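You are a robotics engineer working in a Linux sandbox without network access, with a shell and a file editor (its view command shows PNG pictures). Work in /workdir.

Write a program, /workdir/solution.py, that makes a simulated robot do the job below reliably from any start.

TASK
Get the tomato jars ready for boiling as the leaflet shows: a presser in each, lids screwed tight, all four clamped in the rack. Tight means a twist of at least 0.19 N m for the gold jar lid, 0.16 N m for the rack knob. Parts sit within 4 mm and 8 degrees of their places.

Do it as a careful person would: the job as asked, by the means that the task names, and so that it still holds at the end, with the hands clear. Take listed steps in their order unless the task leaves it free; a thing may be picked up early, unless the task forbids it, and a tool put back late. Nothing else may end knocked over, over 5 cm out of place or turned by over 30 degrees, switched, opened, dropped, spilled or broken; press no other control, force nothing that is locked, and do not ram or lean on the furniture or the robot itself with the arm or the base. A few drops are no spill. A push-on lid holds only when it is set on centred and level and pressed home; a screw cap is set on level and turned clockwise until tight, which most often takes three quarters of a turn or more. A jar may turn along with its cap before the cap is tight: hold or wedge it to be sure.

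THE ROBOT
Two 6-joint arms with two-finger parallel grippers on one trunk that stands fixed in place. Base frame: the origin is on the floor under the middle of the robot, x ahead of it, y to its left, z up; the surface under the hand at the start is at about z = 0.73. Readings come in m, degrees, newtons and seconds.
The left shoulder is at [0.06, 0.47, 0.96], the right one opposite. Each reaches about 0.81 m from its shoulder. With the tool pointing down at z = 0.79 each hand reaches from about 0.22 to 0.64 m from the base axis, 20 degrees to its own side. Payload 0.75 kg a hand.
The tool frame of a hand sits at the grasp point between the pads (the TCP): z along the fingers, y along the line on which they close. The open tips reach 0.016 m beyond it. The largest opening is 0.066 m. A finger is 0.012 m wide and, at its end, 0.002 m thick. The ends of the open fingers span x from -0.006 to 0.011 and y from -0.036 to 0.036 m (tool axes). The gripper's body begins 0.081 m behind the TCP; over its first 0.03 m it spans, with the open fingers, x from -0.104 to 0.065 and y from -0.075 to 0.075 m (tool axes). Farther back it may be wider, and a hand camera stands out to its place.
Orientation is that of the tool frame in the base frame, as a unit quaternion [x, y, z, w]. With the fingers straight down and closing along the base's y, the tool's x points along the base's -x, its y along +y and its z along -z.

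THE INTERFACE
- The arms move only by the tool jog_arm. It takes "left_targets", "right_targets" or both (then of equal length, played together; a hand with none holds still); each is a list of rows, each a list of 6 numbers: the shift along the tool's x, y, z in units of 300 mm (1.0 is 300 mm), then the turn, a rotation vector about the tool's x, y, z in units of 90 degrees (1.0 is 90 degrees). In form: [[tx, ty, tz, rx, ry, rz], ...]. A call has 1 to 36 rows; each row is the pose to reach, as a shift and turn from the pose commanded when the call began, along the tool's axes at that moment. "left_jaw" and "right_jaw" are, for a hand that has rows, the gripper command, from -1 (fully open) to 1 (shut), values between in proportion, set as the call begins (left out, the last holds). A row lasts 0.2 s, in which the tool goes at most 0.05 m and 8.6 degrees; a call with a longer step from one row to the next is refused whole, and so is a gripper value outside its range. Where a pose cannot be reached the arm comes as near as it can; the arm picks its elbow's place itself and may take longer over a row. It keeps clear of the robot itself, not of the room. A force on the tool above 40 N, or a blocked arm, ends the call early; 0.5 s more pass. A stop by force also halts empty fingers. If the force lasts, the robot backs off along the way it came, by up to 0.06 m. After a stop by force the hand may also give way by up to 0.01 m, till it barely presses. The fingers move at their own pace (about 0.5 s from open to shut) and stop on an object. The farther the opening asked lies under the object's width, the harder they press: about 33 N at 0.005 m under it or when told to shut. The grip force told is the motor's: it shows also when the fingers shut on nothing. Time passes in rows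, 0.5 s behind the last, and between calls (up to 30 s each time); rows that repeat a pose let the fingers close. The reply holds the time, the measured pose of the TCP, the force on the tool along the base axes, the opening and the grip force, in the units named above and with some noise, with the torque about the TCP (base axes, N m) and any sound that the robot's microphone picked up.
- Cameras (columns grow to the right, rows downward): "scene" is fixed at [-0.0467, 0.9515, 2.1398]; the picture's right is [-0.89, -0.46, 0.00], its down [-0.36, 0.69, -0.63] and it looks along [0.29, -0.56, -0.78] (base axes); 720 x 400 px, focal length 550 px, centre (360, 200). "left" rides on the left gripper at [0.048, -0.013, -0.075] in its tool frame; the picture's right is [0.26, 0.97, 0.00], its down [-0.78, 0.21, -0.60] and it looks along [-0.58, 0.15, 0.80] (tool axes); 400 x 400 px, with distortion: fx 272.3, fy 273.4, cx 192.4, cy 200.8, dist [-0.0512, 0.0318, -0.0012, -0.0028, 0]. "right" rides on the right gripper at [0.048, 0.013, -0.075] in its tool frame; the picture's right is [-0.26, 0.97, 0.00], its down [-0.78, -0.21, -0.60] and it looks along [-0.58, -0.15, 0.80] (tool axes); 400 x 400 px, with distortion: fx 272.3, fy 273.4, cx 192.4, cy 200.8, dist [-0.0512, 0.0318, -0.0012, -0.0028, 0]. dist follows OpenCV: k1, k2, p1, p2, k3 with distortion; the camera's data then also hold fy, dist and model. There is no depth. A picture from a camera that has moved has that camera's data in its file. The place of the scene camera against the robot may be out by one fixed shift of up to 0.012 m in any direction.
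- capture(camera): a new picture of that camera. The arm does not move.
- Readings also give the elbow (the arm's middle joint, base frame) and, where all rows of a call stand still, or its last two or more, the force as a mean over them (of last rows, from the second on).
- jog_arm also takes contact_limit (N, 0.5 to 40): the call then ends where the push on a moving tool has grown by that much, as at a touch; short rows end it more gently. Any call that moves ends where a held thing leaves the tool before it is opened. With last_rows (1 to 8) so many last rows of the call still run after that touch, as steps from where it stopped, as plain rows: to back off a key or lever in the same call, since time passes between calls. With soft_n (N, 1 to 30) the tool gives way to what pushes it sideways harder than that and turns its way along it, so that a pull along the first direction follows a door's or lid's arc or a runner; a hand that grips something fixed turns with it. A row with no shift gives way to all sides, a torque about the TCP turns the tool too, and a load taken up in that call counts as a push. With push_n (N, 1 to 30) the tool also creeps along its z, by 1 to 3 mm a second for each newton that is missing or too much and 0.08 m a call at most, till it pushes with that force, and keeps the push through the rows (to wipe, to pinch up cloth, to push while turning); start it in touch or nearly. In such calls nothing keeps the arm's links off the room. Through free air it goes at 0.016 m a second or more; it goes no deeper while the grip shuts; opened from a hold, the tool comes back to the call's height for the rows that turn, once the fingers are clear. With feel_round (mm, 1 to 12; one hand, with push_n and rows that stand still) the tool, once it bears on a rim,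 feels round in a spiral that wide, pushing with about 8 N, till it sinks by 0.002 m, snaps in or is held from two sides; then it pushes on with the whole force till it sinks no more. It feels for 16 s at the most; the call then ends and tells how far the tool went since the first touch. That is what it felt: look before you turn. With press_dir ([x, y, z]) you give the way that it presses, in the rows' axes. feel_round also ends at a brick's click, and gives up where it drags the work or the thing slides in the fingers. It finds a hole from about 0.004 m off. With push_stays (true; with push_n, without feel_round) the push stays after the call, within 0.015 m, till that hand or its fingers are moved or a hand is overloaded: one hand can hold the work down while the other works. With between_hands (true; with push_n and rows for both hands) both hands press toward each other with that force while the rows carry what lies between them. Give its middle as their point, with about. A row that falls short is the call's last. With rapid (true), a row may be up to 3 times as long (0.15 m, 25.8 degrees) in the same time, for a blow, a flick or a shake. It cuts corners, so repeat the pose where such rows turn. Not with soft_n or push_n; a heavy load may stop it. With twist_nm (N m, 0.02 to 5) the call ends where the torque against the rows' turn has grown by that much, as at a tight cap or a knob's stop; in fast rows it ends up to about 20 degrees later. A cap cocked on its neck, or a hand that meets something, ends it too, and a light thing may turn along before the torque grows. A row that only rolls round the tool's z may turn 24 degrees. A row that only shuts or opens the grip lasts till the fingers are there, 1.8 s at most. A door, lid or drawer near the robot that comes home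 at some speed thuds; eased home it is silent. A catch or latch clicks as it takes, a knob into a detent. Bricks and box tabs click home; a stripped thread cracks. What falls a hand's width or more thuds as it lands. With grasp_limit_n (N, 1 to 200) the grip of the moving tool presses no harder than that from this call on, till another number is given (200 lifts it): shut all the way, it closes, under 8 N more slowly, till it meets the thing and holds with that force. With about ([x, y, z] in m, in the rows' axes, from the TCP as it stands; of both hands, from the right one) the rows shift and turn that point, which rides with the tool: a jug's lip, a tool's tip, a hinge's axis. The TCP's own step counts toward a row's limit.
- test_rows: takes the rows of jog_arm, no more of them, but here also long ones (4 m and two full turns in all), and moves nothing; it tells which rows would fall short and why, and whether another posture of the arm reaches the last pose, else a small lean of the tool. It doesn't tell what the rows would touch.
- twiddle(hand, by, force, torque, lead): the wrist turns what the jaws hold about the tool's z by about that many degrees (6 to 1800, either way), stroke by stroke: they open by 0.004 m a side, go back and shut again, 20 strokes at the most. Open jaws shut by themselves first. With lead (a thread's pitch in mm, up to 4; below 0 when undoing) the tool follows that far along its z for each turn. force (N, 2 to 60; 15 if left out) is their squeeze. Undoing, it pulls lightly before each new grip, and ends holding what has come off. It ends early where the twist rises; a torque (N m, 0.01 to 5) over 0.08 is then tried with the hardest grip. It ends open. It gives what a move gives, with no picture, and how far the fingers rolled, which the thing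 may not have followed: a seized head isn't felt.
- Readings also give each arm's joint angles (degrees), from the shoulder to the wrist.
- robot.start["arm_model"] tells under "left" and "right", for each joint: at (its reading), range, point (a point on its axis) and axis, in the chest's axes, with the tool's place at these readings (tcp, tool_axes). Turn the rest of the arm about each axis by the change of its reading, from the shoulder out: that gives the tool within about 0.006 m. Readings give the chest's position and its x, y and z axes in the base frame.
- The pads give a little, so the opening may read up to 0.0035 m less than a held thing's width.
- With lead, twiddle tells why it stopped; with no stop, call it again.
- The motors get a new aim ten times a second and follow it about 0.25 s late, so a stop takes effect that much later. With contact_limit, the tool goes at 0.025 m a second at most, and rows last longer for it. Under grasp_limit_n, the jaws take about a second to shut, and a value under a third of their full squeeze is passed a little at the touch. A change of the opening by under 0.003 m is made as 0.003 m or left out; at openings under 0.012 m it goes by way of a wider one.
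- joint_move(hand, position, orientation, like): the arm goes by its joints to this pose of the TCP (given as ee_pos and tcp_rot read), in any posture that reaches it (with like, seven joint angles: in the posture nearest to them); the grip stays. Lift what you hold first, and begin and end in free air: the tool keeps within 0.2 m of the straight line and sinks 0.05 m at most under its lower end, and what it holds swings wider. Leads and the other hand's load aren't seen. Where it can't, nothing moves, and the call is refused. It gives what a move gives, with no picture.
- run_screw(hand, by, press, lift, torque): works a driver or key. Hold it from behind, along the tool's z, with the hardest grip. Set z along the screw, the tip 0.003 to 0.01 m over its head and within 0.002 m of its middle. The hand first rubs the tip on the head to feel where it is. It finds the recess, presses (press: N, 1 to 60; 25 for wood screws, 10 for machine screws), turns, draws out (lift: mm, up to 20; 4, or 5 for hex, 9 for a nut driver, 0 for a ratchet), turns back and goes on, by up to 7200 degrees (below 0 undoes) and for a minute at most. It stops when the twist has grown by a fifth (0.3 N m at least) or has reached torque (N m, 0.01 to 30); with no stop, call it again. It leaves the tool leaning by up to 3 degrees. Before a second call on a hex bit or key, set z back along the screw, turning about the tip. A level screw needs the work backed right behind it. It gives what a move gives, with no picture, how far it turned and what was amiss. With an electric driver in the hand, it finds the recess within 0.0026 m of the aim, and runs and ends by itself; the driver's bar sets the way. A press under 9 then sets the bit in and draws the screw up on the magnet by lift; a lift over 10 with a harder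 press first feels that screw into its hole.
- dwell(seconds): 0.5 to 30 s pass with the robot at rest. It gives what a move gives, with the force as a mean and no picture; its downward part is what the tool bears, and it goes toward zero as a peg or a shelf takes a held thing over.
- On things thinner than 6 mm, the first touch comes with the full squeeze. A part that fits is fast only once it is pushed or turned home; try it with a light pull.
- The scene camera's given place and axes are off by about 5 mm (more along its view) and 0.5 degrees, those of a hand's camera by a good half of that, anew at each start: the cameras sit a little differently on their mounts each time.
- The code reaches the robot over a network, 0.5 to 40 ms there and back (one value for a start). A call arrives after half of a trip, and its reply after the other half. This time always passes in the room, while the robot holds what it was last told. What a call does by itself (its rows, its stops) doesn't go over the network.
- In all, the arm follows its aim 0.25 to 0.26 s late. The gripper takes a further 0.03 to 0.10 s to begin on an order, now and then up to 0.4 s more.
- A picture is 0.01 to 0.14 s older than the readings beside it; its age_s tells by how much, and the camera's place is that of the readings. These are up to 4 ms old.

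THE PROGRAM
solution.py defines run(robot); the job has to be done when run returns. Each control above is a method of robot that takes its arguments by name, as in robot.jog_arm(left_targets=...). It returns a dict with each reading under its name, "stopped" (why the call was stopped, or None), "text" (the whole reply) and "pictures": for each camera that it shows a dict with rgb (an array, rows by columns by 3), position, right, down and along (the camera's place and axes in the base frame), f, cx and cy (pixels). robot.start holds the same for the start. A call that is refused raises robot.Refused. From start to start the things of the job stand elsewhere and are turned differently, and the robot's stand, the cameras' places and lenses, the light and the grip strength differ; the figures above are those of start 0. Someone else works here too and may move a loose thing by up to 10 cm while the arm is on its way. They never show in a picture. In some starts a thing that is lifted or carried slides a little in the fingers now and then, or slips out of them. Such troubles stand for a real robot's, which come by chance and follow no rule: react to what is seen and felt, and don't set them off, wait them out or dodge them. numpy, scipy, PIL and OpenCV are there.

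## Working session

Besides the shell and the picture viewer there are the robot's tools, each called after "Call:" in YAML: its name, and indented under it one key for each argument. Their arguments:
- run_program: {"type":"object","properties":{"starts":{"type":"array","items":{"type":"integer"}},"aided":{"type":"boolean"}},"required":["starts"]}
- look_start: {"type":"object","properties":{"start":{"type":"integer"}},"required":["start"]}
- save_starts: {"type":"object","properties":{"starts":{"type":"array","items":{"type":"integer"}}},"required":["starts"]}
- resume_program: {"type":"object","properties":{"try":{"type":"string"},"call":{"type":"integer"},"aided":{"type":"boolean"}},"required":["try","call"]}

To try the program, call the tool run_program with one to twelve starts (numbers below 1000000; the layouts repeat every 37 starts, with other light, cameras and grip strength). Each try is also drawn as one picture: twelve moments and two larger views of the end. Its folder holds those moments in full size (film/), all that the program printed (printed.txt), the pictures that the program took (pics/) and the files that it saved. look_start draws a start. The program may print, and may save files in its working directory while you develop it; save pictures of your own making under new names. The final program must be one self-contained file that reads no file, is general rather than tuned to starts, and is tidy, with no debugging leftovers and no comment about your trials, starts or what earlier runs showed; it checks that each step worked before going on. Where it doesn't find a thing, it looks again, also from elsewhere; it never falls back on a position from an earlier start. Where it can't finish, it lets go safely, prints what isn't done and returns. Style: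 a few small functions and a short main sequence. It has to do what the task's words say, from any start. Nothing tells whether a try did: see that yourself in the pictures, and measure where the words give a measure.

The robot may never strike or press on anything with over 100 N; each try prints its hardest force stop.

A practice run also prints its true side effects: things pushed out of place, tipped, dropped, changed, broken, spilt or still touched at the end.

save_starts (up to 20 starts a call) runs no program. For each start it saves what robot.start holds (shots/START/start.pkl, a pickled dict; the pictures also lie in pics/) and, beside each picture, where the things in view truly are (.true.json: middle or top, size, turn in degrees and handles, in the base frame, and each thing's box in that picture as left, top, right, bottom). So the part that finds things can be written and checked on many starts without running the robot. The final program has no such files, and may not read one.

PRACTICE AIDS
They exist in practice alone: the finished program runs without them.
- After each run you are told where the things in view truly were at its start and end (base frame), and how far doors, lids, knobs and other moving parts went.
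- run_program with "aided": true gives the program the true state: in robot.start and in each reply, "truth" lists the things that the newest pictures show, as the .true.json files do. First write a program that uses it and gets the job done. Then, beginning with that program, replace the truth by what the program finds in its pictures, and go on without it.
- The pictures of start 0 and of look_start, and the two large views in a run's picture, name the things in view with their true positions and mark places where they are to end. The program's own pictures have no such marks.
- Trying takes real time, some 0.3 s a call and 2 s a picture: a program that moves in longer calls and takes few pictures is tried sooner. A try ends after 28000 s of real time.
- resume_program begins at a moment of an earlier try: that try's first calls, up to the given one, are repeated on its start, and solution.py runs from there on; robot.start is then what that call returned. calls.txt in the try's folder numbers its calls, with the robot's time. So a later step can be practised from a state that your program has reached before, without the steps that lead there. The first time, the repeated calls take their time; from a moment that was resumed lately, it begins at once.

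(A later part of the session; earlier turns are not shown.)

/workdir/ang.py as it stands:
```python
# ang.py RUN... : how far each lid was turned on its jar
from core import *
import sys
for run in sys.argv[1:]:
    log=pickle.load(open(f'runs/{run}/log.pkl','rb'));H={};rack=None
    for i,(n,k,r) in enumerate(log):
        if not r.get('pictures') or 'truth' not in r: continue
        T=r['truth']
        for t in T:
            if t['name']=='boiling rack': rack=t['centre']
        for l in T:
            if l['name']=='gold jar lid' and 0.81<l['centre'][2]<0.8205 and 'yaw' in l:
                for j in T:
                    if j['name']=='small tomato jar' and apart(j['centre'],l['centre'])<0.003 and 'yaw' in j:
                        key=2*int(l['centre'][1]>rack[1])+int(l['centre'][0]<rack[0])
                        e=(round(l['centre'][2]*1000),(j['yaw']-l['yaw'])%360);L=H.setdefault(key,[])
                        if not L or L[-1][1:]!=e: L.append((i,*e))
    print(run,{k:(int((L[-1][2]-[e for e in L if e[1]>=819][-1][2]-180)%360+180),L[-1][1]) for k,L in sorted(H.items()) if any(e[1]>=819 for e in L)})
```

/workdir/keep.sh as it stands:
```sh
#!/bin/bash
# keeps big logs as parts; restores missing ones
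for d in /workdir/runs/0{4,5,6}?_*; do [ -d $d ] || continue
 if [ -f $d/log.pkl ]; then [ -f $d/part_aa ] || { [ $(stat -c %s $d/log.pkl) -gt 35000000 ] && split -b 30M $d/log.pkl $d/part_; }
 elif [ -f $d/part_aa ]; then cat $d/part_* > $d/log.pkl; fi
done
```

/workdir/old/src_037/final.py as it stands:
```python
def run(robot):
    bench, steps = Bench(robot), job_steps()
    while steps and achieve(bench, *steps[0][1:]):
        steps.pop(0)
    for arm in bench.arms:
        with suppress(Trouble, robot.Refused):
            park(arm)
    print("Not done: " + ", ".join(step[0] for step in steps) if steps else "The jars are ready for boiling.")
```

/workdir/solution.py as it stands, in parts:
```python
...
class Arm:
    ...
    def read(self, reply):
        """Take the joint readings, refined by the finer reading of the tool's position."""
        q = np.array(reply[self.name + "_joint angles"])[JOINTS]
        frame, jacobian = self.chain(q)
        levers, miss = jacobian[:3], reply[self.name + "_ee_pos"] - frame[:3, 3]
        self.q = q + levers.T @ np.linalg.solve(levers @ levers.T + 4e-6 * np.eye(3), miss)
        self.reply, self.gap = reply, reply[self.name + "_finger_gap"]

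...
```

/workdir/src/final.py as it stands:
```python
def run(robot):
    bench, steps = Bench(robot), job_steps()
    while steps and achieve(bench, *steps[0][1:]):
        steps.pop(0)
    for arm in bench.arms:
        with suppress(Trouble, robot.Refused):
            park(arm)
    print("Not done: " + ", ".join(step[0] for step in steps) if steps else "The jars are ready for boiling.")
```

Call:
run_program:
  starts: [185,187,188,189,190,195,197,199,200,201,204,206]
  aided: true

```text
start 185: the program ran to its end; ended at 2066 s after 1150 calls; force stops 0; side effects: none; picture: runs/056_start185/film.png
truly, at the start (base frame, m): boiling rack middle [0.456, -0.041, 0.794], turned -93.0 degrees; small tomato jar middle [0.481, 0.145, 0.779], turned -45.0 degrees; jar presser middle [0.402, 0.113, 0.746], turned -90.0 degrees; small tomato jar middle [0.591, 0.274, 0.779], turned 78.0 degrees; jar presser middle [0.309, 0.285, 0.738], turned 3.0 degrees; small tomato jar middle [0.634, 0.146, 0.779], turned 171.0 degrees; jar presser middle [0.386, 0.323, 0.746], turned -43.0 degrees; small tomato jar middle [0.488, 0.314, 0.779], turned -77.0 degrees; jar presser middle [0.275, 0.18, 0.738], turned -7.0 degrees; clamp plate middle [0.595, -0.251, 0.748], turned -92.0 degrees; gold jar lid middle [0.403, -0.304, 0.744], turned 41.0 degrees; gold jar lid middle [0.252, -0.263, 0.736], turned 178.0 degrees; gold jar lid middle [0.56, -0.376, 0.744], turned 90.0 degrees; gold jar lid middle [0.489, -0.306, 0.744], turned -92.0 degrees; rack knob middle [0.468, -0.21, 0.748], turned -93.0 degrees; tomato jar board middle [0.515, 0.215, 0.734], turned -90.0 degrees
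truly, at the end (base frame, m): boiling rack middle [0.305, -0.003, 0.794], turned -91.0 degrees; small tomato jar middle [0.257, -0.046, 0.778], turned 139.0 degrees; small tomato jar middle [0.353, 0.041, 0.778], turned -119.0 degrees; small tomato jar middle [0.261, 0.043, 0.778], turned -17.0 degrees; small tomato jar middle [0.349, -0.048, 0.778], turned -37.0 degrees; clamp plate middle [0.304, -0.003, 0.832], turned -52.0 degrees; gold jar lid middle [0.257, -0.046, 0.815], turned -40.0 degrees; gold jar lid middle [0.349, -0.048, 0.815], turned -31.0 degrees; gold jar lid middle [0.261, 0.043, 0.815], turned 40.0 degrees; gold jar lid middle [0.353, 0.041, 0.815], turned 175.0 degrees; rack knob middle [0.305, -0.003, 0.852], turned -54.0 degrees; jar lid board middle [0.513, -0.302, 0.734], turned -92.0 degrees; tomato jar board middle [0.515, 0.215, 0.734], turned -90.0 degrees
Trouble: the rack is not where it was slid to
Lid 1 is tight at 0.28 N m.
Lid 2 is tight at 0.28 N m.
Lid 3 is tight at 0.24 N m.
Lid 4 is tight at 0.27 N m.
The knob is tight at 0.29 N m.

start 187: the program ran to its end; ended at 1963 s after 1083 calls; force stops 1, the hardest at 43 N; side effects: none; picture: runs/056_start187/film.png
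truly, at the start (base frame, m): boiling rack middle [0.53, -0.045, 0.794], turned -90.0 degrees; small tomato jar middle [0.525, 0.13, 0.779], turned -90.0 degrees; jar presser middle [0.57, 0.316, 0.746], turned 134.0 degrees; small tomato jar middle [0.571, 0.237, 0.779], turned 10.0 degrees; jar presser middle [0.32, 0.317, 0.738], turned 122.0 degrees; small tomato jar middle [0.668, 0.117, 0.779], turned 80.0 degrees; jar presser middle [0.35, 0.186, 0.738], turned -11.0 degrees; small tomato jar middle [0.677, 0.211, 0.779], turned 128.0 degrees; jar presser middle [0.452, 0.317, 0.746], turned -90.0 degrees; clamp plate middle [0.646, -0.222, 0.748], turned 94.0 degrees; gold jar lid middle [0.455, -0.22, 0.744], turned -90.0 degrees; gold jar lid middle [0.449, -0.372, 0.744], turned 106.0 degrees; gold jar lid middle [0.525, -0.193, 0.744], turned -91.0 degrees; gold jar lid middle [0.541, -0.31, 0.744], turned -90.0 degrees; rack knob middle [0.515, -0.39, 0.748], turned -90.0 degrees; jar lid board middle [0.565, -0.305, 0.734], turned -90.0 degrees
truly, at the end (base frame, m): boiling rack middle [0.3, 0.001, 0.794], turned -102.0 degrees; small tomato jar middle [0.245, -0.033, 0.778], turned 159.0 degrees; small tomato jar middle [0.335, -0.052, 0.778], turned -57.0 degrees; small tomato jar middle [0.264, 0.057, 0.778], turned -116.0 degrees; small tomato jar middle [0.357, 0.036, 0.778], turned -56.0 degrees; clamp plate middle [0.301, 0.001, 0.832], turned 134.0 degrees; gold jar lid middle [0.245, -0.033, 0.815], turned 179.0 degrees; gold jar lid middle [0.335, -0.052, 0.815], turned 41.0 degrees; gold jar lid middle [0.264, 0.057, 0.815], turned -175.0 degrees; gold jar lid middle [0.357, 0.036, 0.815], turned -171.0 degrees; rack knob middle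 [0.3, 0.001, 0.852], turned -34.0 degrees; tomato jar board middle [0.565, 0.215, 0.734], turned -90.0 degrees; jar lid board middle [0.565, -0.305, 0.734], turned -90.0 degrees
Lid 1 is tight at 0.27 N m.
Lid 2 is tight at 0.26 N m.
Lid 3 is tight at 0.26 N m.
Lid 4 is tight at 0.30 N m.
The knob is tight at 0.32 N m.

start 188: the program ran to its end; ended at 1937 s after 1068 calls; force stops 0; side effects: none; picture: runs/056_start188/film.png
truly, at the start (base frame, m): boiling rack middle [0.462, 0.016, 0.794], turned -1.0 degrees; small tomato jar middle [0.475, 0.18, 0.779], turned -90.0 degrees; jar presser middle [0.652, 0.282, 0.746], turned -6.0 degrees; small tomato jar middle [0.558, 0.244, 0.779], turned -118.0 degrees; jar presser middle [0.402, 0.231, 0.746], turned -90.0 degrees; small tomato jar middle [0.6, 0.351, 0.779], turned 93.0 degrees; jar presser middle [0.367, 0.325, 0.744], turned -138.0 degrees; small tomato jar middle [0.51, 0.365, 0.779], turned 144.0 degrees; jar presser middle [0.32, 0.233, 0.738], turned 6.0 degrees; clamp plate middle [0.594, -0.2, 0.748], turned -90.0 degrees; gold jar lid middle [0.405, -0.17, 0.744], turned -90.0 degrees; gold jar lid middle [0.386, -0.332, 0.744], turned 69.0 degrees; gold jar lid middle [0.487, -0.17, 0.744], turned -90.0 degrees; gold jar lid middle [0.595, -0.328, 0.744], turned 126.0 degrees; rack knob middle [0.465, -0.34, 0.748], turned -90.0 degrees; tomato jar board middle [0.515, 0.265, 0.734], turned -90.0 degrees
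truly, at the end (base frame, m): boiling rack middle [0.301, 0.0, 0.794], turned 3.0 degrees; small tomato jar middle [0.257, -0.047, 0.778], turned 85.0 degrees; small tomato jar middle [0.343, 0.049, 0.778], turned -6.0 degrees; small tomato jar middle [0.254, 0.042, 0.778], turned -83.0 degrees; small tomato jar middle [0.348, -0.043, 0.778], turned -177.0 degrees; clamp plate middle [0.301, 0.0, 0.832], turned -50.0 degrees; gold jar lid middle [0.257, -0.047, 0.815], turned 170.0 degrees; gold jar lid middle [0.348, -0.043, 0.815], turned 10.0 degrees; gold jar lid middle [0.343, 0.049, 0.815], turned 127.0 degrees; gold jar lid middle [0.254, 0.042, 0.815], turned 67.0 degrees; rack knob middle [0.301, 0.0, 0.852], turned -37.0 degrees; jar lid board middle [0.515, -0.255, 0.734], turned -90.0 degrees; tomato jar board middle [0.515, 0.265, 0.734], turned -90.0 degrees
Lid 1 is tight at 0.29 N m.
Lid 2 is tight at 0.26 N m.
Lid 3 is tight at 0.25 N m.
Lid 4 is tight at 0.29 N m.
The knob is tight at 0.31 N m.

start 189: the program ran to its end; ended at 2239 s after 1248 calls; force stops 0; side effects: none; picture: runs/056_start189/film.png
truly, at the start (base frame, m): boiling rack middle [0.446, -0.036, 0.794], turned -90.0 degrees; small tomato jar middle [0.482, 0.121, 0.779], turned -107.0 degrees; jar presser middle [0.363, 0.111, 0.743], turned 73.0 degrees; small tomato jar middle [0.566, 0.318, 0.779], turned -99.0 degrees; jar presser middle [0.271, 0.229, 0.738], turned 127.0 degrees; small tomato jar middle [0.608, 0.197, 0.779], turned -52.0 degrees; jar presser middle [0.402, 0.249, 0.746], turned -90.0 degrees; small tomato jar middle [0.491, 0.221, 0.779], turned 35.0 degrees; jar presser middle [0.36, 0.32, 0.743], turned -127.0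 degrees; clamp plate middle [0.594, -0.25, 0.748], turned -90.0 degrees; gold jar lid middle [0.405, -0.22, 0.744], turned -90.0 degrees; gold jar lid middle [0.258, -0.342, 0.736], turned -47.0 degrees; gold jar lid middle [0.487, -0.22, 0.744], turned -90.0 degrees; gold jar lid middle [0.585, -0.36, 0.744], turned -130.0 degrees; rack knob middle [0.465, -0.39, 0.748], turned -90.0 degrees; jar lid board middle [0.515, -0.305, 0.734], turned -90.0 degrees
truly, at the end (base frame, m): boiling rack middle [0.305, 0.0, 0.794], turned -93.0 degrees; small tomato jar middle [0.354, 0.044, 0.778], turned 71.0 degrees; small tomato jar middle [0.256, -0.042, 0.778], turned 18.0 degrees; small tomato jar middle [0.259, 0.049, 0.778], turned 89.0 degrees; small tomato jar middle [0.349, -0.049, 0.778], turned 26.0 degrees; clamp plate middle [0.304, 0.001, 0.832], turned -50.0 degrees; gold jar lid middle [0.256, -0.042, 0.815], turned 169.0 degrees; gold jar lid middle [0.349, -0.049, 0.815], turned 58.0 degrees; gold jar lid middle [0.354, 0.044, 0.815], turned -179.0 degrees; gold jar lid middle [0.259, 0.049, 0.815], turned 124.0 degrees; rack knob middle [0.305, 0.0, 0.852], turned -34.0 degrees; tomato jar board middle [0.515, 0.215, 0.734], turned -90.0 degrees; jar lid board middle [0.515, -0.305, 0.734], turned -90.0 degrees
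Trouble: the left arm was stopped: stopped in row 10 (left hand): the held thing left the tool; the commanded pose is now the measured one
Trouble: the left arm was stopped: stopped in row 8 (left hand): the held thing left the tool; the commanded pose is now the measured one
Lid 1 is tight at 0.21 N m.
Lid 2 is tight at 0.30 N m.
Lid 3 is tight at 0.25 N m.
Lid 4 is tight at 0.32 N m.
The knob is tight at 0.53 N m.

start 190: the program ran to its end; ended at 2049 s after 1145 calls; force stops 1, the hardest at 40 N; side effects: none; picture: runs/056_start190/film.png
truly, at the start (base frame, m): boiling rack middle [0.51, -0.093, 0.794], turned -92.0 degrees; small tomato jar middle [0.634, 0.257, 0.779], turned -9.0 degrees; jar presser middle [0.547, 0.082, 0.746], turned -174.0 degrees; small tomato jar middle [0.553, 0.166, 0.779], turned 76.0 degrees; jar presser middle [0.353, 0.282, 0.738], turned 161.0 degrees; small tomato jar middle [0.671, 0.098, 0.779], turned -12.0 degrees; jar presser middle [0.452, 0.199, 0.746], turned -90.0 degrees; small tomato jar middle [0.409, 0.123, 0.776], turned -125.0 degrees; jar presser middle [0.429, 0.281, 0.746], turned 174.0 degrees; clamp plate middle [0.641, -0.335, 0.748], turned 89.0 degrees; gold jar lid middle [0.455, -0.27, 0.744], turned -90.0 degrees; gold jar lid middle [0.404, -0.392, 0.741], turned -52.0 degrees; gold jar lid middle [0.537, -0.27, 0.744], turned -90.0 degrees; gold jar lid middle [0.583, -0.451, 0.744], turned 94.0 degrees; rack knob middle [0.515, -0.44, 0.748], turned -90.0 degrees; tomato jar board middle [0.565, 0.165, 0.734], turned -90.0 degrees
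truly, at the end (base frame, m): boiling rack middle [0.313, -0.001, 0.794], turned -100.0 degrees; small tomato jar middle [0.367, 0.036, 0.778], turned -151.0 degrees; small tomato jar middle [0.259, -0.04, 0.778], turned -79.0 degrees; small tomato jar middle [0.277, 0.052, 0.778], turned -176.0 degrees; jar presser middle [0.366, 0.036, 0.807], turned 136.0 degrees; small tomato jar middle [0.351, -0.053, 0.778], turned -88.0 degrees; jar presser middle [0.259, -0.041, 0.807], turned -38.0 degrees; clamp plate middle [0.313, -0.001, 0.832], turned 143.0 degrees; gold jar lid middle [0.259, -0.04, 0.815], turned 145.0 degrees; gold jar lid middle [0.351, -0.053, 0.815], turned -108.0 degrees; gold jar lid middle [0.367, 0.036, 0.815], turned -161.0 degrees; gold jar lid middle [0.277, 0.052, 0.815], turned 88.0 degrees; rack knob middle [0.313, -0.001, 0.852], turned -18.0 degrees; jar lid board middle [0.565, -0.355, 0.734], turned -90.0 degrees; tomato jar board middle [0.565, 0.165, 0.734], turned -90.0 degrees
Trouble: the rack is not where it was slid to
Lid 1 is tight at 0.26 N m.
Lid 2 is tight at 0.23 N m.
Lid 3 is tight at 0.26 N m.
Lid 4 is tight at 0.27 N m.
The knob is tight at 0.39 N m.

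start 195: the program ran to its end; ended at 2205 s after 1225 calls; force stops 0; side effects: none; picture: runs/056_start195/film.png
truly, at the start (base frame, m): boiling rack middle [0.475, -0.041, 0.794], turned -89.0 degrees; small tomato jar middle [0.475, 0.13, 0.779], turned -90.0 degrees; jar presser middle [0.402, 0.113, 0.746], turned -90.0 degrees; small tomato jar middle [0.475, 0.257, 0.779], turned 71.0 degrees; jar presser middle [0.295, 0.207, 0.738], turned 2.0 degrees; small tomato jar middle [0.554, 0.115, 0.779], turned 110.0 degrees; jar presser middle [0.41, 0.184, 0.746], turned -164.0 degrees; small tomato jar middle [0.562, 0.274, 0.779], turned 24.0 degrees; jar presser middle [0.281, 0.271, 0.738], turned -168.0 degrees; clamp plate middle [0.594, -0.25, 0.748], turned -90.0 degrees; gold jar lid middle [0.405, -0.22, 0.744], turned -90.0 degrees; gold jar lid middle [0.31, -0.32, 0.736], turned -44.0 degrees; gold jar lid middle [0.487, -0.22, 0.744], turned -90.0 degrees; gold jar lid middle [0.557, -0.374, 0.744], turned -34.0 degrees; rack knob middle [0.465, -0.39, 0.748], turned -90.0 degrees; tomato jar board middle [0.515, 0.215, 0.734], turned -90.0 degrees
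truly, at the end (base frame, m): boiling rack middle [0.303, 0.0, 0.794], turned -90.0 degrees; small tomato jar middle [0.256, -0.048, 0.778], turned 37.0 degrees; small tomato jar middle [0.349, -0.045, 0.778], turned 111.0 degrees; small tomato jar middle [0.258, 0.045, 0.778], turned -61.0 degrees; small tomato jar middle [0.35, 0.045, 0.778], turned -178.0 degrees; clamp plate middle [0.302, 0.001, 0.832], turned -50.0 degrees; gold jar lid middle [0.256, -0.048, 0.815], turned 126.0 degrees; gold jar lid middle [0.349, -0.045, 0.815], turned -118.0 degrees; gold jar lid middle [0.35, 0.045, 0.815], turned 180.0 degrees; gold jar lid middle [0.258, 0.045, 0.815], turned -89.0 degrees; rack knob middle [0.303, 0.0, 0.852], turned -38.0 degrees; tomato jar board middle [0.515, 0.215, 0.734], turned -90.0 degrees; jar lid board middle [0.515, -0.305, 0.734], turned -90.0 degrees
Trouble: the rack moved while it was measured
Trouble: the left arm was stopped: stopped in row 9 (left hand): the held thing left the tool; the commanded pose is now the measured one
Trouble: the left arm was stopped: stopped in row 8 (left hand): the held thing left the tool; the commanded pose is now the measured one
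Lid 1 is tight at 0.30 N m.
Lid 2 is tight at 0.29 N m.
Lid 3 is tight at 0.25 N m.
Lid 4 is tight at 0.21 N m.
The knob is tight at 0.37 N m.

start 197: the program ran to its end; ended at 1936 s after 1076 calls; force stops 0; side effects: none; picture: runs/056_start197/film.png
truly, at the start (base frame, m): boiling rack middle [0.48, 0.005, 0.794], turned -90.0 degrees; small tomato jar middle [0.475, 0.18, 0.779], turned -90.0 degrees; jar presser middle [0.402, 0.163, 0.746], turned -90.0 degrees; small tomato jar middle [0.67, 0.277, 0.776], turned -9.0 degrees; jar presser middle [0.377, 0.255, 0.746], turned -179.0 degrees; small tomato jar middle [0.591, 0.159, 0.779], turned -108.0 degrees; jar presser middle [0.298, 0.256, 0.738], turned 97.0 degrees; small tomato jar middle [0.527, 0.319, 0.779], turned -146.0 degrees; jar presser middle [0.28, 0.381, 0.738], turned -6.0 degrees; clamp plate middle [0.594, -0.2, 0.748], turned -90.0 degrees; gold jar lid middle [0.383, -0.364, 0.743], turned 41.0 degrees; gold jar lid middle [0.361, -0.253, 0.742], turned 4.0 degrees; gold jar lid middle [0.487, -0.17, 0.744], turned -90.0 degrees; gold jar lid middle [0.542, -0.38, 0.744], turned -172.0 degrees; rack knob middle [0.465, -0.34, 0.748], turned -90.0 degrees; tomato jar board middle [0.515, 0.265, 0.734], turned -90.0 degrees
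truly, at the end (base frame, m): boiling rack middle [0.302, -0.001, 0.794], turned -89.0 degrees; small tomato jar middle [0.257, -0.046, 0.778], turned 93.0 degrees; small tomato jar middle [0.257, 0.044, 0.778], turned 137.0 degrees; small tomato jar middle [0.349, 0.046, 0.778], turned 83.0 degrees; small tomato jar middle [0.35, -0.044, 0.778], turned -112.0 degrees; clamp plate middle [0.302, -0.001, 0.832], turned -49.0 degrees; gold jar lid middle [0.35, -0.044, 0.815], turned -74.0 degrees; gold jar lid middle [0.257, -0.046, 0.815], turned -84.0 degrees; gold jar lid middle [0.257, 0.044, 0.815], turned -155.0 degrees; gold jar lid middle [0.349, 0.046, 0.815], turned 114.0 degrees; rack knob middle [0.302, -0.001, 0.852], turned -35.0 degrees; jar lid board middle [0.515, -0.255, 0.734], turned -90.0 degrees; tomato jar board middle [0.515, 0.265, 0.734], turned -90.0 degrees
Lid 1 is tight at 0.24 N m.
Lid 2 is tight at 0.31 N m.
Lid 3 is tight at 0.23 N m.
Lid 4 is tight at 0.28 N m.
The knob is tight at 0.31 N m.

start 199: the program ran to its end; ended at 2494 s after 1366 calls; force stops 1, the hardest at 42 N; side effects: none; picture: runs/056_start199/film.png
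truly, at the start (base frame, m): boiling rack middle [0.53, -0.045, 0.794], turned -90.0 degrees; small tomato jar middle [0.52, 0.192, 0.779], turned 73.0 degrees; jar presser middle [0.506, 0.101, 0.746], turned -135.0 degrees; small tomato jar middle [0.592, 0.314, 0.779], turned -160.0 degrees; jar presser middle [0.365, 0.231, 0.738], turned 144.0 degrees; small tomato jar middle [0.634, 0.119, 0.779], turned 101.0 degrees; jar presser middle [0.328, 0.307, 0.738], turned -116.0 degrees; small tomato jar middle [0.72, 0.217, 0.776], turned -130.0 degrees; jar presser middle [0.452, 0.317, 0.746], turned -90.0 degrees; clamp plate middle [0.644, -0.25, 0.748], turned -90.0 degrees; gold jar lid middle [0.455, -0.22, 0.744], turned -90.0 degrees; gold jar lid middle [0.427, -0.328, 0.744], turned 85.0 degrees; gold jar lid middle [0.607, -0.399, 0.744], turned 127.0 degrees; gold jar lid middle [0.529, -0.289, 0.744], turned 13.0 degrees; rack knob middle [0.52, -0.364, 0.748], turned 64.0 degrees; jar lid board middle [0.565, -0.305, 0.734], turned -90.0 degrees
truly, at the end (base frame, m): boiling rack middle [0.311, 0.0, 0.794], turned -71.0 degrees; small tomato jar middle [0.369, -0.027, 0.778], turned 40.0 degrees; small tomato jar middle [0.282, -0.057, 0.778], turned 87.0 degrees; small tomato jar middle [0.341, 0.058, 0.778], turned -33.0 degrees; jar presser middle [0.368, -0.027, 0.807], turned 122.0 degrees; small tomato jar middle [0.254, 0.027, 0.778], turned 6.0 degrees; clamp plate middle [0.311, 0.0, 0.832], turned -44.0 degrees; gold jar lid middle [0.282, -0.057, 0.815], turned -179.0 degrees; gold jar lid middle [0.369, -0.027, 0.815], turned -30.0 degrees; gold jar lid middle [0.254, 0.027, 0.815], turned 99.0 degrees; gold jar lid middle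 [0.341, 0.058, 0.815], turned -69.0 degrees; rack knob middle [0.311, 0.0, 0.852], turned 111.0 degrees; tomato jar board middle [0.565, 0.215, 0.734], turned -90.0 degrees; jar lid board middle [0.565, -0.305, 0.734], turned -90.0 degrees
Trouble: the rack does not slide
Trouble: the rack is not where it was slid to
Trouble: the rack does not slide
Lid 1 is tight at 0.29 N m.
Lid 2 is tight at 0.29 N m.
Lid 3 is tight at 0.26 N m.
Lid 4 is tight at 0.27 N m.
Trouble: the right arm was stopped: stopped in row 8 (right hand): the held thing left the tool; the commanded pose is now the measured one
The knob is tight at 0.39 N m.

start 200: the program ran to its end; ended at 2036 s after 1135 calls; force stops 0; side effects: none; picture: runs/056_start200/film.png
truly, at the start (base frame, m): boiling rack middle [0.488, 0.003, 0.794], turned -88.0 degrees; small tomato jar middle [0.475, 0.18, 0.779], turned -90.0 degrees; jar presser middle [0.618, 0.342, 0.746], turned -177.0 degrees; small tomato jar middle [0.487, 0.267, 0.779], turned 19.0 degrees; jar presser middle [0.31, 0.365, 0.738], turned 14.0 degrees; small tomato jar middle [0.608, 0.189, 0.779], turned 119.0 degrees; jar presser middle [0.29, 0.282, 0.738], turned 155.0 degrees; small tomato jar middle [0.526, 0.363, 0.779], turned 106.0 degrees; jar presser middle [0.402, 0.367, 0.746], turned -90.0 degrees; clamp plate middle [0.603, -0.277, 0.748], turned -178.0 degrees; gold jar lid middle [0.414, -0.157, 0.744], turned 8.0 degrees; gold jar lid middle [0.37, -0.281, 0.743], turned 112.0 degrees; gold jar lid middle [0.487, -0.17, 0.744], turned -90.0 degrees; gold jar lid middle [0.491, -0.26, 0.744], turned -90.0 degrees; rack knob middle [0.465, -0.34, 0.748], turned -90.0 degrees; jar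 lid board middle [0.515, -0.255, 0.734], turned -90.0 degrees
truly, at the end (base frame, m): boiling rack middle [0.305, -0.005, 0.794], turned -92.0 degrees; small tomato jar middle [0.354, 0.039, 0.778], turned 75.0 degrees; small tomato jar middle [0.349, -0.052, 0.778], turned 28.0 degrees; small tomato jar middle [0.263, 0.042, 0.778], turned -49.0 degrees; small tomato jar middle [0.258, -0.048, 0.778], turned -48.0 degrees; jar presser middle [0.355, 0.04, 0.807], turned 99.0 degrees; clamp plate middle [0.306, -0.005, 0.832], turned -128.0 degrees; gold jar lid middle [0.258, -0.048, 0.815], turned -92.0 degrees; gold jar lid middle [0.349, -0.052, 0.815], turned 36.0 degrees; gold jar lid middle [0.263, 0.042, 0.815], turned -163.0 degrees; gold jar lid middle [0.354, 0.039, 0.815], turned -170.0 degrees; rack knob middle [0.305, -0.005, 0.852], turned -39.0 degrees; tomato jar board middle [0.515, 0.265, 0.734], turned -90.0 degrees; jar lid board middle [0.515, -0.255, 0.734], turned -90.0 degrees
Trouble: a presser is no longer where it was
Lid 1 is tight at 0.22 N m.
Lid 2 is tight at 0.24 N m.
Lid 3 is tight at 0.25 N m.
Lid 4 is tight at 0.27 N m.
The knob is tight at 0.30 N m.

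start 201: the program ran to its end; ended at 2077 s after 1153 calls; force stops 2, the hardest at 46 N; side effects: none; picture: runs/056_start201/film.png
truly, at the start (base frame, m): boiling rack middle [0.527, -0.095, 0.794], turned -96.0 degrees; small tomato jar middle [0.525, 0.08, 0.779], turned -90.0 degrees; jar presser middle [0.437, 0.103, 0.746], turned -120.0 degrees; small tomato jar middle [0.546, 0.265, 0.779], turned 107.0 degrees; jar presser middle [0.345, 0.177, 0.738], turned -114.0 degrees; small tomato jar middle [0.615, 0.08, 0.779], turned -90.0 degrees; jar presser middle [0.452, 0.199, 0.746], turned -90.0 degrees; small tomato jar middle [0.649, 0.206, 0.779], turned -124.0 degrees; jar presser middle [0.379, 0.271, 0.738], turned 160.0 degrees; clamp plate middle [0.644, -0.3, 0.748], turned -90.0 degrees; gold jar lid middle [0.402, -0.435, 0.741], turned 85.0 degrees; gold jar lid middle [0.46, -0.334, 0.744], turned 148.0 degrees; gold jar lid middle [0.595, -0.45, 0.744], turned -174.0 degrees; gold jar lid middle [0.541, -0.36, 0.744], turned -90.0 degrees; rack knob middle [0.515, -0.44, 0.748], turned -90.0 degrees; jar lid board middle [0.565, -0.355, 0.734], turned -90.0 degrees
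truly, at the end (base frame, m): boiling rack middle [0.304, 0.003, 0.794], turned -100.0 degrees; small tomato jar middle [0.251, -0.033, 0.778], turned 153.0 degrees; small tomato jar middle [0.341, -0.05, 0.778], turned 95.0 degrees; small tomato jar middle [0.269, 0.056, 0.778], turned 78.0 degrees; small tomato jar middle [0.359, 0.04, 0.778], turned 67.0 degrees; jar presser middle [0.341, -0.051, 0.807], turned 27.0 degrees; clamp plate middle [0.305, 0.003, 0.832], turned -43.0 degrees; gold jar lid middle [0.341, -0.05, 0.815], turned 40.0 degrees; gold jar lid middle [0.251, -0.033, 0.815], turned 72.0 degrees; gold jar lid middle [0.269, 0.056, 0.815], turned 144.0 degrees; gold jar lid middle [0.359, 0.04, 0.815], turned -156.0 degrees; rack knob middle [0.304, 0.003, 0.852], turned -32.0 degrees; tomato jar board middle [0.565, 0.165, 0.734], turned -90.0 degrees; jar lid board middle [0.565, -0.355, 0.734], turned -90.0 degrees
Trouble: a presser is no longer where it was
Lid 1 is tight at 0.25 N m.
Lid 2 is tight at 0.29 N m.
Lid 3 is tight at 0.25 N m.
Lid 4 is tight at 0.26 N m.
The knob is tight at 0.30 N m.

start 204: the program ran to its end; ended at 1875 s after 1037 calls; force stops 0; side effects: none; picture: runs/056_start204/film.png
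truly, at the start (base frame, m): boiling rack middle [0.48, 0.005, 0.794], turned -90.0 degrees; small tomato jar middle [0.615, 0.239, 0.779], turned -86.0 degrees; jar presser middle [0.402, 0.163, 0.746], turned -90.0 degrees; small tomato jar middle [0.496, 0.326, 0.779], turned -104.0 degrees; jar presser middle [0.394, 0.258, 0.746], turned -141.0 degrees; small tomato jar middle [0.569, 0.154, 0.779], turned 13.0 degrees; jar presser middle [0.295, 0.3, 0.738], turned -76.0 degrees; small tomato jar middle [0.604, 0.368, 0.779], turned 77.0 degrees; jar presser middle [0.378, 0.357, 0.746], turned 105.0 degrees; clamp plate middle [0.597, -0.254, 0.748], turned 1.0 degrees; gold jar lid middle [0.266, -0.193, 0.736], turned 54.0 degrees; gold jar lid middle [0.382, -0.351, 0.744], turned 150.0 degrees; gold jar lid middle [0.487, -0.17, 0.744], turned -90.0 degrees; gold jar lid middle [0.538, -0.374, 0.744], turned 122.0 degrees; rack knob middle [0.465, -0.34, 0.748], turned -90.0 degrees; tomato jar board middle [0.515, 0.265, 0.734], turned -90.0 degrees
truly, at the end (base frame, m): boiling rack middle [0.298, -0.002, 0.794], turned -88.0 degrees; small tomato jar middle [0.252, 0.042, 0.778], turned 86.0 degrees; small tomato jar middle [0.346, -0.045, 0.778], turned -72.0 degrees; small tomato jar middle [0.344, 0.045, 0.778], turned -157.0 degrees; small tomato jar middle [0.254, -0.048, 0.778], turned -76.0 degrees; clamp plate middle [0.298, -0.001, 0.832], turned 40.0 degrees; gold jar lid middle [0.346, -0.045, 0.815], turned 15.0 degrees; gold jar lid middle [0.254, -0.048, 0.815], turned 69.0 degrees; gold jar lid middle [0.252, 0.042, 0.815], turned -157.0 degrees; gold jar lid middle [0.344, 0.045, 0.815], turned 56.0 degrees; rack knob middle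 [0.298, -0.002, 0.852], turned -35.0 degrees; tomato jar board middle [0.515, 0.265, 0.734], turned -90.0 degrees; jar lid board middle [0.515, -0.255, 0.734], turned -90.0 degrees
Lid 1 is tight at 0.24 N m.
Lid 2 is tight at 0.26 N m.
Lid 3 is tight at 0.23 N m.
Lid 4 is tight at 0.21 N m.
The knob is tight at 0.31 N m.

start 206: the program ran to its end; ended at 1980 s after 1121 calls; force stops 0; side effects: none; picture: runs/056_start206/film.png
truly, at the start (base frame, m): boiling rack middle [0.491, 0.016, 0.794], turned -90.0 degrees; small tomato jar middle [0.475, 0.18, 0.779], turned -90.0 degrees; jar presser middle [0.402, 0.163, 0.746], turned -90.0 degrees; small tomato jar middle [0.52, 0.296, 0.779], turned 129.0 degrees; jar presser middle [0.29, 0.25, 0.738], turned 78.0 degrees; small tomato jar middle [0.565, 0.18, 0.779], turned -90.0 degrees; jar presser middle [0.279, 0.322, 0.738], turned 141.0 degrees; small tomato jar middle [0.651, 0.265, 0.779], turned -99.0 degrees; jar presser middle [0.377, 0.34, 0.746], turned -18.0 degrees; clamp plate middle [0.602, -0.236, 0.748], turned 11.0 degrees; gold jar lid middle [0.405, -0.17, 0.744], turned -90.0 degrees; gold jar lid middle [0.381, -0.31, 0.744], turned -69.0 degrees; gold jar lid middle [0.492, -0.19, 0.744], turned -92.0 degrees; gold jar lid middle [0.551, -0.376, 0.744], turned -170.0 degrees; rack knob middle [0.465, -0.34, 0.748], turned -90.0 degrees; tomato jar board middle [0.515, 0.265, 0.734], turned -90.0 degrees
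truly, at the end (base frame, m): boiling rack middle [0.296, -0.002, 0.794], turned -92.0 degrees; small tomato jar middle [0.249, -0.044, 0.778], turned 87.0 degrees; small tomato jar middle [0.341, -0.047, 0.778], turned -160.0 degrees; jar presser middle [0.248, -0.046, 0.807], turned -81.0 degrees; small tomato jar middle [0.343, 0.044, 0.778], turned 55.0 degrees; small tomato jar middle [0.253, 0.045, 0.778], turned 80.0 degrees; clamp plate middle [0.297, -0.001, 0.832], turned 53.0 degrees; gold jar lid middle [0.249, -0.044, 0.815], turned 174.0 degrees; gold jar lid middle [0.341, -0.047, 0.815], turned -104.0 degrees; gold jar lid middle [0.253, 0.045, 0.815], turned -140.0 degrees; gold jar lid middle [0.343, 0.044, 0.815], turned 87.0 degrees; rack knob middle [0.296, -0.002, 0.852], turned -34.0 degrees; tomato jar board middle [0.515, 0.265, 0.734], turned -90.0 degrees; jar lid board middle [0.515, -0.255, 0.734], turned -90.0 degrees
Trouble: a presser is no longer where it was
Lid 1 is tight at 0.30 N m.
Lid 2 is tight at 0.26 N m.
Lid 3 is tight at 0.28 N m.
Lid 4 is tight at 0.26 N m.
The knob is tight at 0.28 N m.
```

```bash
cd /workdir && bash keep.sh; python ang.py $(ls runs | grep ^056); grep -h " tight " runs/056*/log.txt | grep -v == | cut -c1-200; grep -B3 "no longer" runs/056*/log.txt | cut -c1-120; sed -n 1,45p runs/056_start199/log.txt; df -h /workdir | tail -1
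```

```text
056_start185 {0: (354, 815), 1: (352, 815), 2: (353, 815), 3: (351, 815)}
056_start187 {0: (352, 815), 1: (356, 815), 2: (354, 815), 3: (356, 815)}
056_start188 {0: (355, 815), 1: (354, 815), 2: (353, 815), 3: (353, 815)}
056_start189 {0: (350, 815), 1: (355, 815), 2: (355, 815), 3: (359, 815)}
056_start190 {0: (352, 815), 1: (354, 815), 2: (353, 815), 3: (355, 815)}
056_start195 {0: (356, 815), 1: (354, 815), 2: (352, 815), 3: (350, 815)}
056_start197 {0: (351, 815), 1: (359, 815), 2: (351, 815), 3: (354, 815)}
056_start199 {0: (353, 815), 1: (355, 815), 2: (352, 815), 3: (354, 815)}
056_start200 {0: (349, 815), 1: (354, 815), 2: (349, 815), 3: (353, 815)}
056_start201 {0: (354, 815), 1: (354, 815), 2: (353, 815), 3: (354, 815)}
056_start204 {0: (352, 815), 1: (353, 815), 2: (353, 815), 3: (350, 815)}
056_start206 {0: (355, 815), 1: (352, 815), 2: (350, 815), 3: (355, 815)}
1143   tight [0.   0.03 0.05 0.09 0.1  0.1  0.09 0.09 0.05 0.01 0.06 0.1  0.1  0.05 0.05 0.03 0.17 0.22 0.19 0.3  0.29] [306.78  -5.13 864.35]
1076   tight [ 0.    0.07  0.08  0.07  0.05  0.08  0.02  0.02  0.02 -0.01  0.01  0.02  0.01  0.04 -0.04  0.05  0.12  0.28  0.28  0.32] [299.74   0.92 863.15]
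1061   tight [ 0.    0.01  0.06  0.04  0.05  0.1   0.06  0.09  0.06  0.06  0.03 -0.01  0.02  0.04 -0.03  0.02  0.13  0.22  0.27  0.31] [302.73  -0.71 865.19]
1241   tight [ 0.    0.01  0.01 -0.01 -0.02  0.04  0.03  0.01  0.07  0.04  0.04 -0.    0.06  0.03  0.04  0.05  0.15  0.29  0.32  0.53] [303.56   2.14 863.77]
1138   tight [0.   0.08 0.1  0.1  0.08 0.03 0.06 0.05 0.04 0.06 0.07 0.05 0.08 0.08 0.12 0.08 0.15 0.25 0.26 0.39] [310.44  -1.62 865.85]
1218   tight [0.   0.06 0.11 0.08 0.03 0.06 0.09 0.03 0.02 0.05 0.12 0.09 0.1  0.05 0.03 0.05 0.14 0.28 0.33 0.37] [305.47   0.78 864.63]
1069   tight [ 0.    0.03  0.02  0.02 -0.01  0.02  0.04  0.01  0.04  0.03  0.04  0.02  0.06  0.06  0.04  0.08  0.08  0.1   0.2   0.27  0.22  0.31] [302.43  -2.71 864.34]
1359   tight [ 0.   -0.01 -0.02  0.02 -0.01 -0.03 -0.03 -0.04  0.01  0.04  0.04  0.03  0.02  0.05  0.02 -0.05  0.12  0.32  0.32  0.39] [316.65   1.1  864.98]
1128   tight [ 0.    0.06  0.02  0.03  0.05 -0.02 -0.   -0.02 -0.01  0.02  0.04  0.03  0.02  0.03 -0.03 -0.02 -0.    0.03  0.19  0.21  0.25  0.28  0.3 ] [303.86  -4.21 863.4 ]
1146   tight [0.   0.07 0.03 0.01 0.02 0.   0.06 0.03 0.03 0.03 0.07 0.04 0.05 0.08 0.07 0.06 0.06 0.06 0.06 0.2  0.23 0.28 0.3 ] [303.83   2.47 863.37]
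1030   tight [ 0.    0.09  0.05 -0.02  0.03  0.    0.    0.01  0.02  0.    0.01  0.   -0.02  0.    0.02  0.01  0.04  0.21  0.25  0.31] [300.65   1.73 864.1 ]
1114   tight [ 0.    0.04  0.02  0.03  0.04  0.02  0.04  0.05  0.09  0.05  0.05  0.09  0.09  0.08  0.04 -0.03  0.03  0.03  0.19  0.22  0.22  0.29  0.28] [295.4   -0.62 863.1 ]
runs/056_start200/log.txt-263   fit presser [286.63 281.53 730.88] 0.4 0.91 0.98
runs/056_start200/log.txt-263   plan [29.33  4.  ]
runs/056_start200/log.txt-267   fit presser [287.44 281.31 730.84] 0.0 0.01 0.03
runs/056_start200/log.txt:267 TROUBLE a presser is no longer where it was
--
runs/056_start201/log.txt-308   fit presser [450.   199.16 739.86] 0.8 0.92 0.99
runs/056_start201/log.txt-308   plan [29.94  0.  ]
runs/056_start201/log.txt-311   fit presser [449.8  198.95 739.92] 0.1 0.14 0.0
runs/056_start201/log.txt:311 TROUBLE a presser is no longer where it was
--
runs/056_start206/log.txt-215   fit presser [277.99 321.65 729.99] 1.1 0.98 0.99
runs/056_start206/log.txt-215   plan [26.9 12. ]
runs/056_start206/log.txt-217   fit presser [278.29 322.61 729.93] 0.0 0.02 0.02
runs/056_start206/log.txt:217 TROUBLE a presser is no longer where it was
0 == calibrate_arms []
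37 done measuring the rack 59s
37 == survey []
70 rack [535.29 -45.48] 0.92
70 survey [('c', 649, -250), ('j', 637, 119), ('j', 525, 191), ('j', 713, 216), ('j', 598, 313), ('l', 613, -399), ('l', 432, -328), ('l', 533, -289), ('l', 460, -220), ('k', 525, -364), ('p', 512, 100), ('p', 459, 316), ('p', 335, 307), ('p', 372, 231)]
70 done looking over the table 110s
70 == pack ['jar', 0]
74 rack [535.19 -45.65] 0.93
74   plan [26.43 28.  ]
77 rack [534.44 -46.45] 0.97
83   gripped 7.3 [ 3.39 -0.35  5.21]
84   slid [410.22 -43.22 730.  ] [420.45 -43.89 733.75] [0.3, -0.3, 0.2]
84 TROUBLE the rack does not slide
122 rack [452.49 -44.27] 0.93
122 survey [('c', 649, -250), ('j', 638, 118), ('j', 525, 191), ('j', 599, 313), ('j', 713, 216), ('l', 612, -399), ('l', 432, -328), ('l', 460, -220), ('l', 534, -289), ('k', 525, -364), ('p', 512, 100), ('p', 459, 317), ('p', 335, 307), ('p', 372, 231)]
122 == pack ['jar', 0]
126 rack [452.27 -44.69] 0.94
126   plan [28.41 12.  ]
129 rack [451.87 -44.68] 0.96
135   gripped 7.3 [2.96 0.19 3.59]
136   slid [407.94 -42.34 730.  ] [410.19 -48.19 728.81] [13.7, 14.3, -2.9]
137   slid [304.   0. 730.] [298.93  -2.14 730.57] [9.9, 16.4, -7.3]
145 rack [300.81  -3.48] 0.13
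151 rack [289.42  93.82] 0.91
155 rack [289.33  93.92] 0.93
155 TROUBLE the rack is not where it was slid to
191 rack [290.07  95.49] 0.86
191 survey [('c', 649, -250), ('j', 598, 313), ('j', 638, 118), ('j', 525, 191), ('j', 713, 216), ('l', 613, -398), ('l', 432, -328), ('l', 460, -220), ('l', 534, -289), ('k', 525, -364), ('p', 512, 100), ('p', 459, 317), ('p', 335, 307), ('p', 371, 231)]
191 == pack ['jar', 0]
196 rack [290.09  95.84] 0.97
196   plan [29.95  0.  ]
200 rack [290.19  95.89] 0.98
206   gripped 7.3 [ 3.   -0.07  4.07]
207   slid [309.1   87.94 730.  ] [305.67  91.07 729.82] [-8.6, 8.9, -2.7]
208   slid [308.   0. 730.] [310.15  14.87 740.31] [0.1, 0.3, -0.1]
208 TROUBLE the rack does not slide
244 rack [307.64  48.25] 0.91
244 survey [('c', 649, -250), ('j', 637, 118), ('j', 525, 191), ('j', 598, 312), ('j', 713, 215), ('l', 612, -399), ('l', 432, -328), ('l', 460, -220), ('l', 534, -289), ('k', 525, -364), ('p', 512, 100), ('p', 459, 316), ('p', 335, 307), ('p', 372, 231)]
244 == pack ['jar', 0]
249 rack [307.43  48.86] 0.97
249   plan [29.9  0. ]
252 rack [307.21  49.07] 0.98
258   gripped 7.3 [ 3.31 -0.01  6.2 ]
259   slid [319.61  34.54 730.  ] [313.49  36.98 728.95] [-9.2, 13.2, -2.5]
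260   slid [312.   0. 730.] [314.95   1.73 733.59] [-8.7, 14.8, -3.7]
/dev/vda        252G   27G   55G  34% /
```

```bash
cd /workdir && cat build.py; python build.py final && wc solution.py && grep -nE "log\(|dev_|truth|pickle|open\(|TAPE|time\.|dip" solution.py; cat > lint.py <<'E'
import ast,re,collections
src=open('solution.py').read();T=ast.parse(src)
loads=collections.Counter(n.id for n in ast.walk(T) if isinstance(n,ast.Name) and isinstance(n.ctx,ast.Load))
attrs=collections.Counter(n.attr for n in ast.walk(T) if isinstance(n,ast.Attribute) and isinstance(n.ctx,ast.Load))
G=set()
for n in T.body:
    names=[]
    if isinstance(n,(ast.FunctionDef,ast.ClassDef)): names=[n.name]
    elif isinstance(n,ast.Assign): names=[x.id for t in n.targets for x in ast.walk(t) if isinstance(x,ast.Name)]
    elif isinstance(n,(ast.Import,ast.ImportFrom)): names=[a.asname or a.name for a in n.names]
    for x in names:
        if x in G: print('twice',x)
        G.add(x)
        if not loads[x]: print('unused',x)
import builtins
for f in ast.walk(T):
    if isinstance(f,ast.ClassDef):
        for m in f.body:
            if isinstance(m,ast.FunctionDef) and not attrs[m.name] and m.name[0]!='_': print('unused method',m.name)
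    if isinstance(f,ast.Attribute) and isinstance(f.ctx,ast.Store) and not attrs[f.attr]: print('unused attr',f.attr)
for f in [n for n in T.body if isinstance(n,ast.FunctionDef)]+[m for c in T.body if isinstance(c,ast.ClassDef) for m in c.body if isinstance(m,ast.FunctionDef)]:
    st={n.id for n in ast.walk(f) if isinstance(n,ast.Name) and isinstance(n.ctx,ast.Store)}|{a.arg for a in ast.walk(f) if isinstance(a,ast.arg)}|{n.name for n in ast.walk(f) if isinstance(n,ast.FunctionDef) and n is not f}
    ld={n.id for n in ast.walk(f) if isinstance(n,ast.Name) and isinstance(n.ctx,ast.Load)}
    if st-ld-{'_','self'}: print(f.name,'unused local',st-ld-{'_','self'})
    if ld-st-G-set(dir(builtins)): print(f.name,'undefined',ld-st-G-set(dir(builtins)))
    if st&G: print(f.name,'shadows',st&G)
    if f.end_lineno-f.lineno>30: print(f.name,'long',f.end_lineno-f.lineno)
for i,l in enumerate(src.split('\n')):
    if len(l)>120: print('wide',i+1,len(l))
E
python lint.py; grep -nE '#|"""' solution.py | cut -c1-150 | grep -iE "start|trial|run |earlier|test|debug|tried|seen in"
```

```text
import sys,glob,re
# build.py [go [resume=RUN:N] [stop=NAME] [exp=FILE]] | final
core=''.join(open(f).read() for f in sorted(glob.glob('/workdir/src/[a-z]_*.py')))
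dev=open('/workdir/src/dev.py').read()
open('/workdir/core.py','w').write(core+'REPLAY=();RESUME=();STOP=None\n'+dev)
clean=''.join(l for l in core.splitlines(True) if not re.match(r'\s*(log\(|dev_angle\(|dip = |if .*: log\()',l))
clean=re.sub(r'\n{4,}','\n\n\n',clean.rstrip('\n')+'\n\n\n'+open('/workdir/src/final.py').read())
open('/workdir/final.py','w').write(clean)
if sys.argv[1:]==['final']: open('/workdir/solution.py','w').write(clean)
elif len(sys.argv)>1:
    o=dict(a.split('=') for a in sys.argv[2:])
    res=(o['resume'].split(':')[0],int(o['resume'].split(':')[1])) if 'resume' in o else ()
    open('/workdir/solution.py','w').write(core+f'REPLAY=();RESUME={res!r};STOP={o.get("stop")!r}\n'+dev+(open(o['exp']).read() if 'exp' in o else ''))
 1701  9682 76873 solution.py
457:    shade = np.log(np.abs(view.sample(view.rgb.mean(2).astype(np.float32), pixels, cv2.INTER_CUBIC)) + 10)
671:    red, green, blue = np.log(cv2.GaussianBlur(view.rgb.astype(np.float32), (0, 0), 1) + 4).transpose(2, 0, 1)
unused run
fit long 32
achieve undefined {'trouble'}
1540:    that travels that way. The stroke ends early if the hand starts to wander off the lid."""
1632:    """Run the knob down the post, stroke by stroke, until it clamps the plate."""
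```

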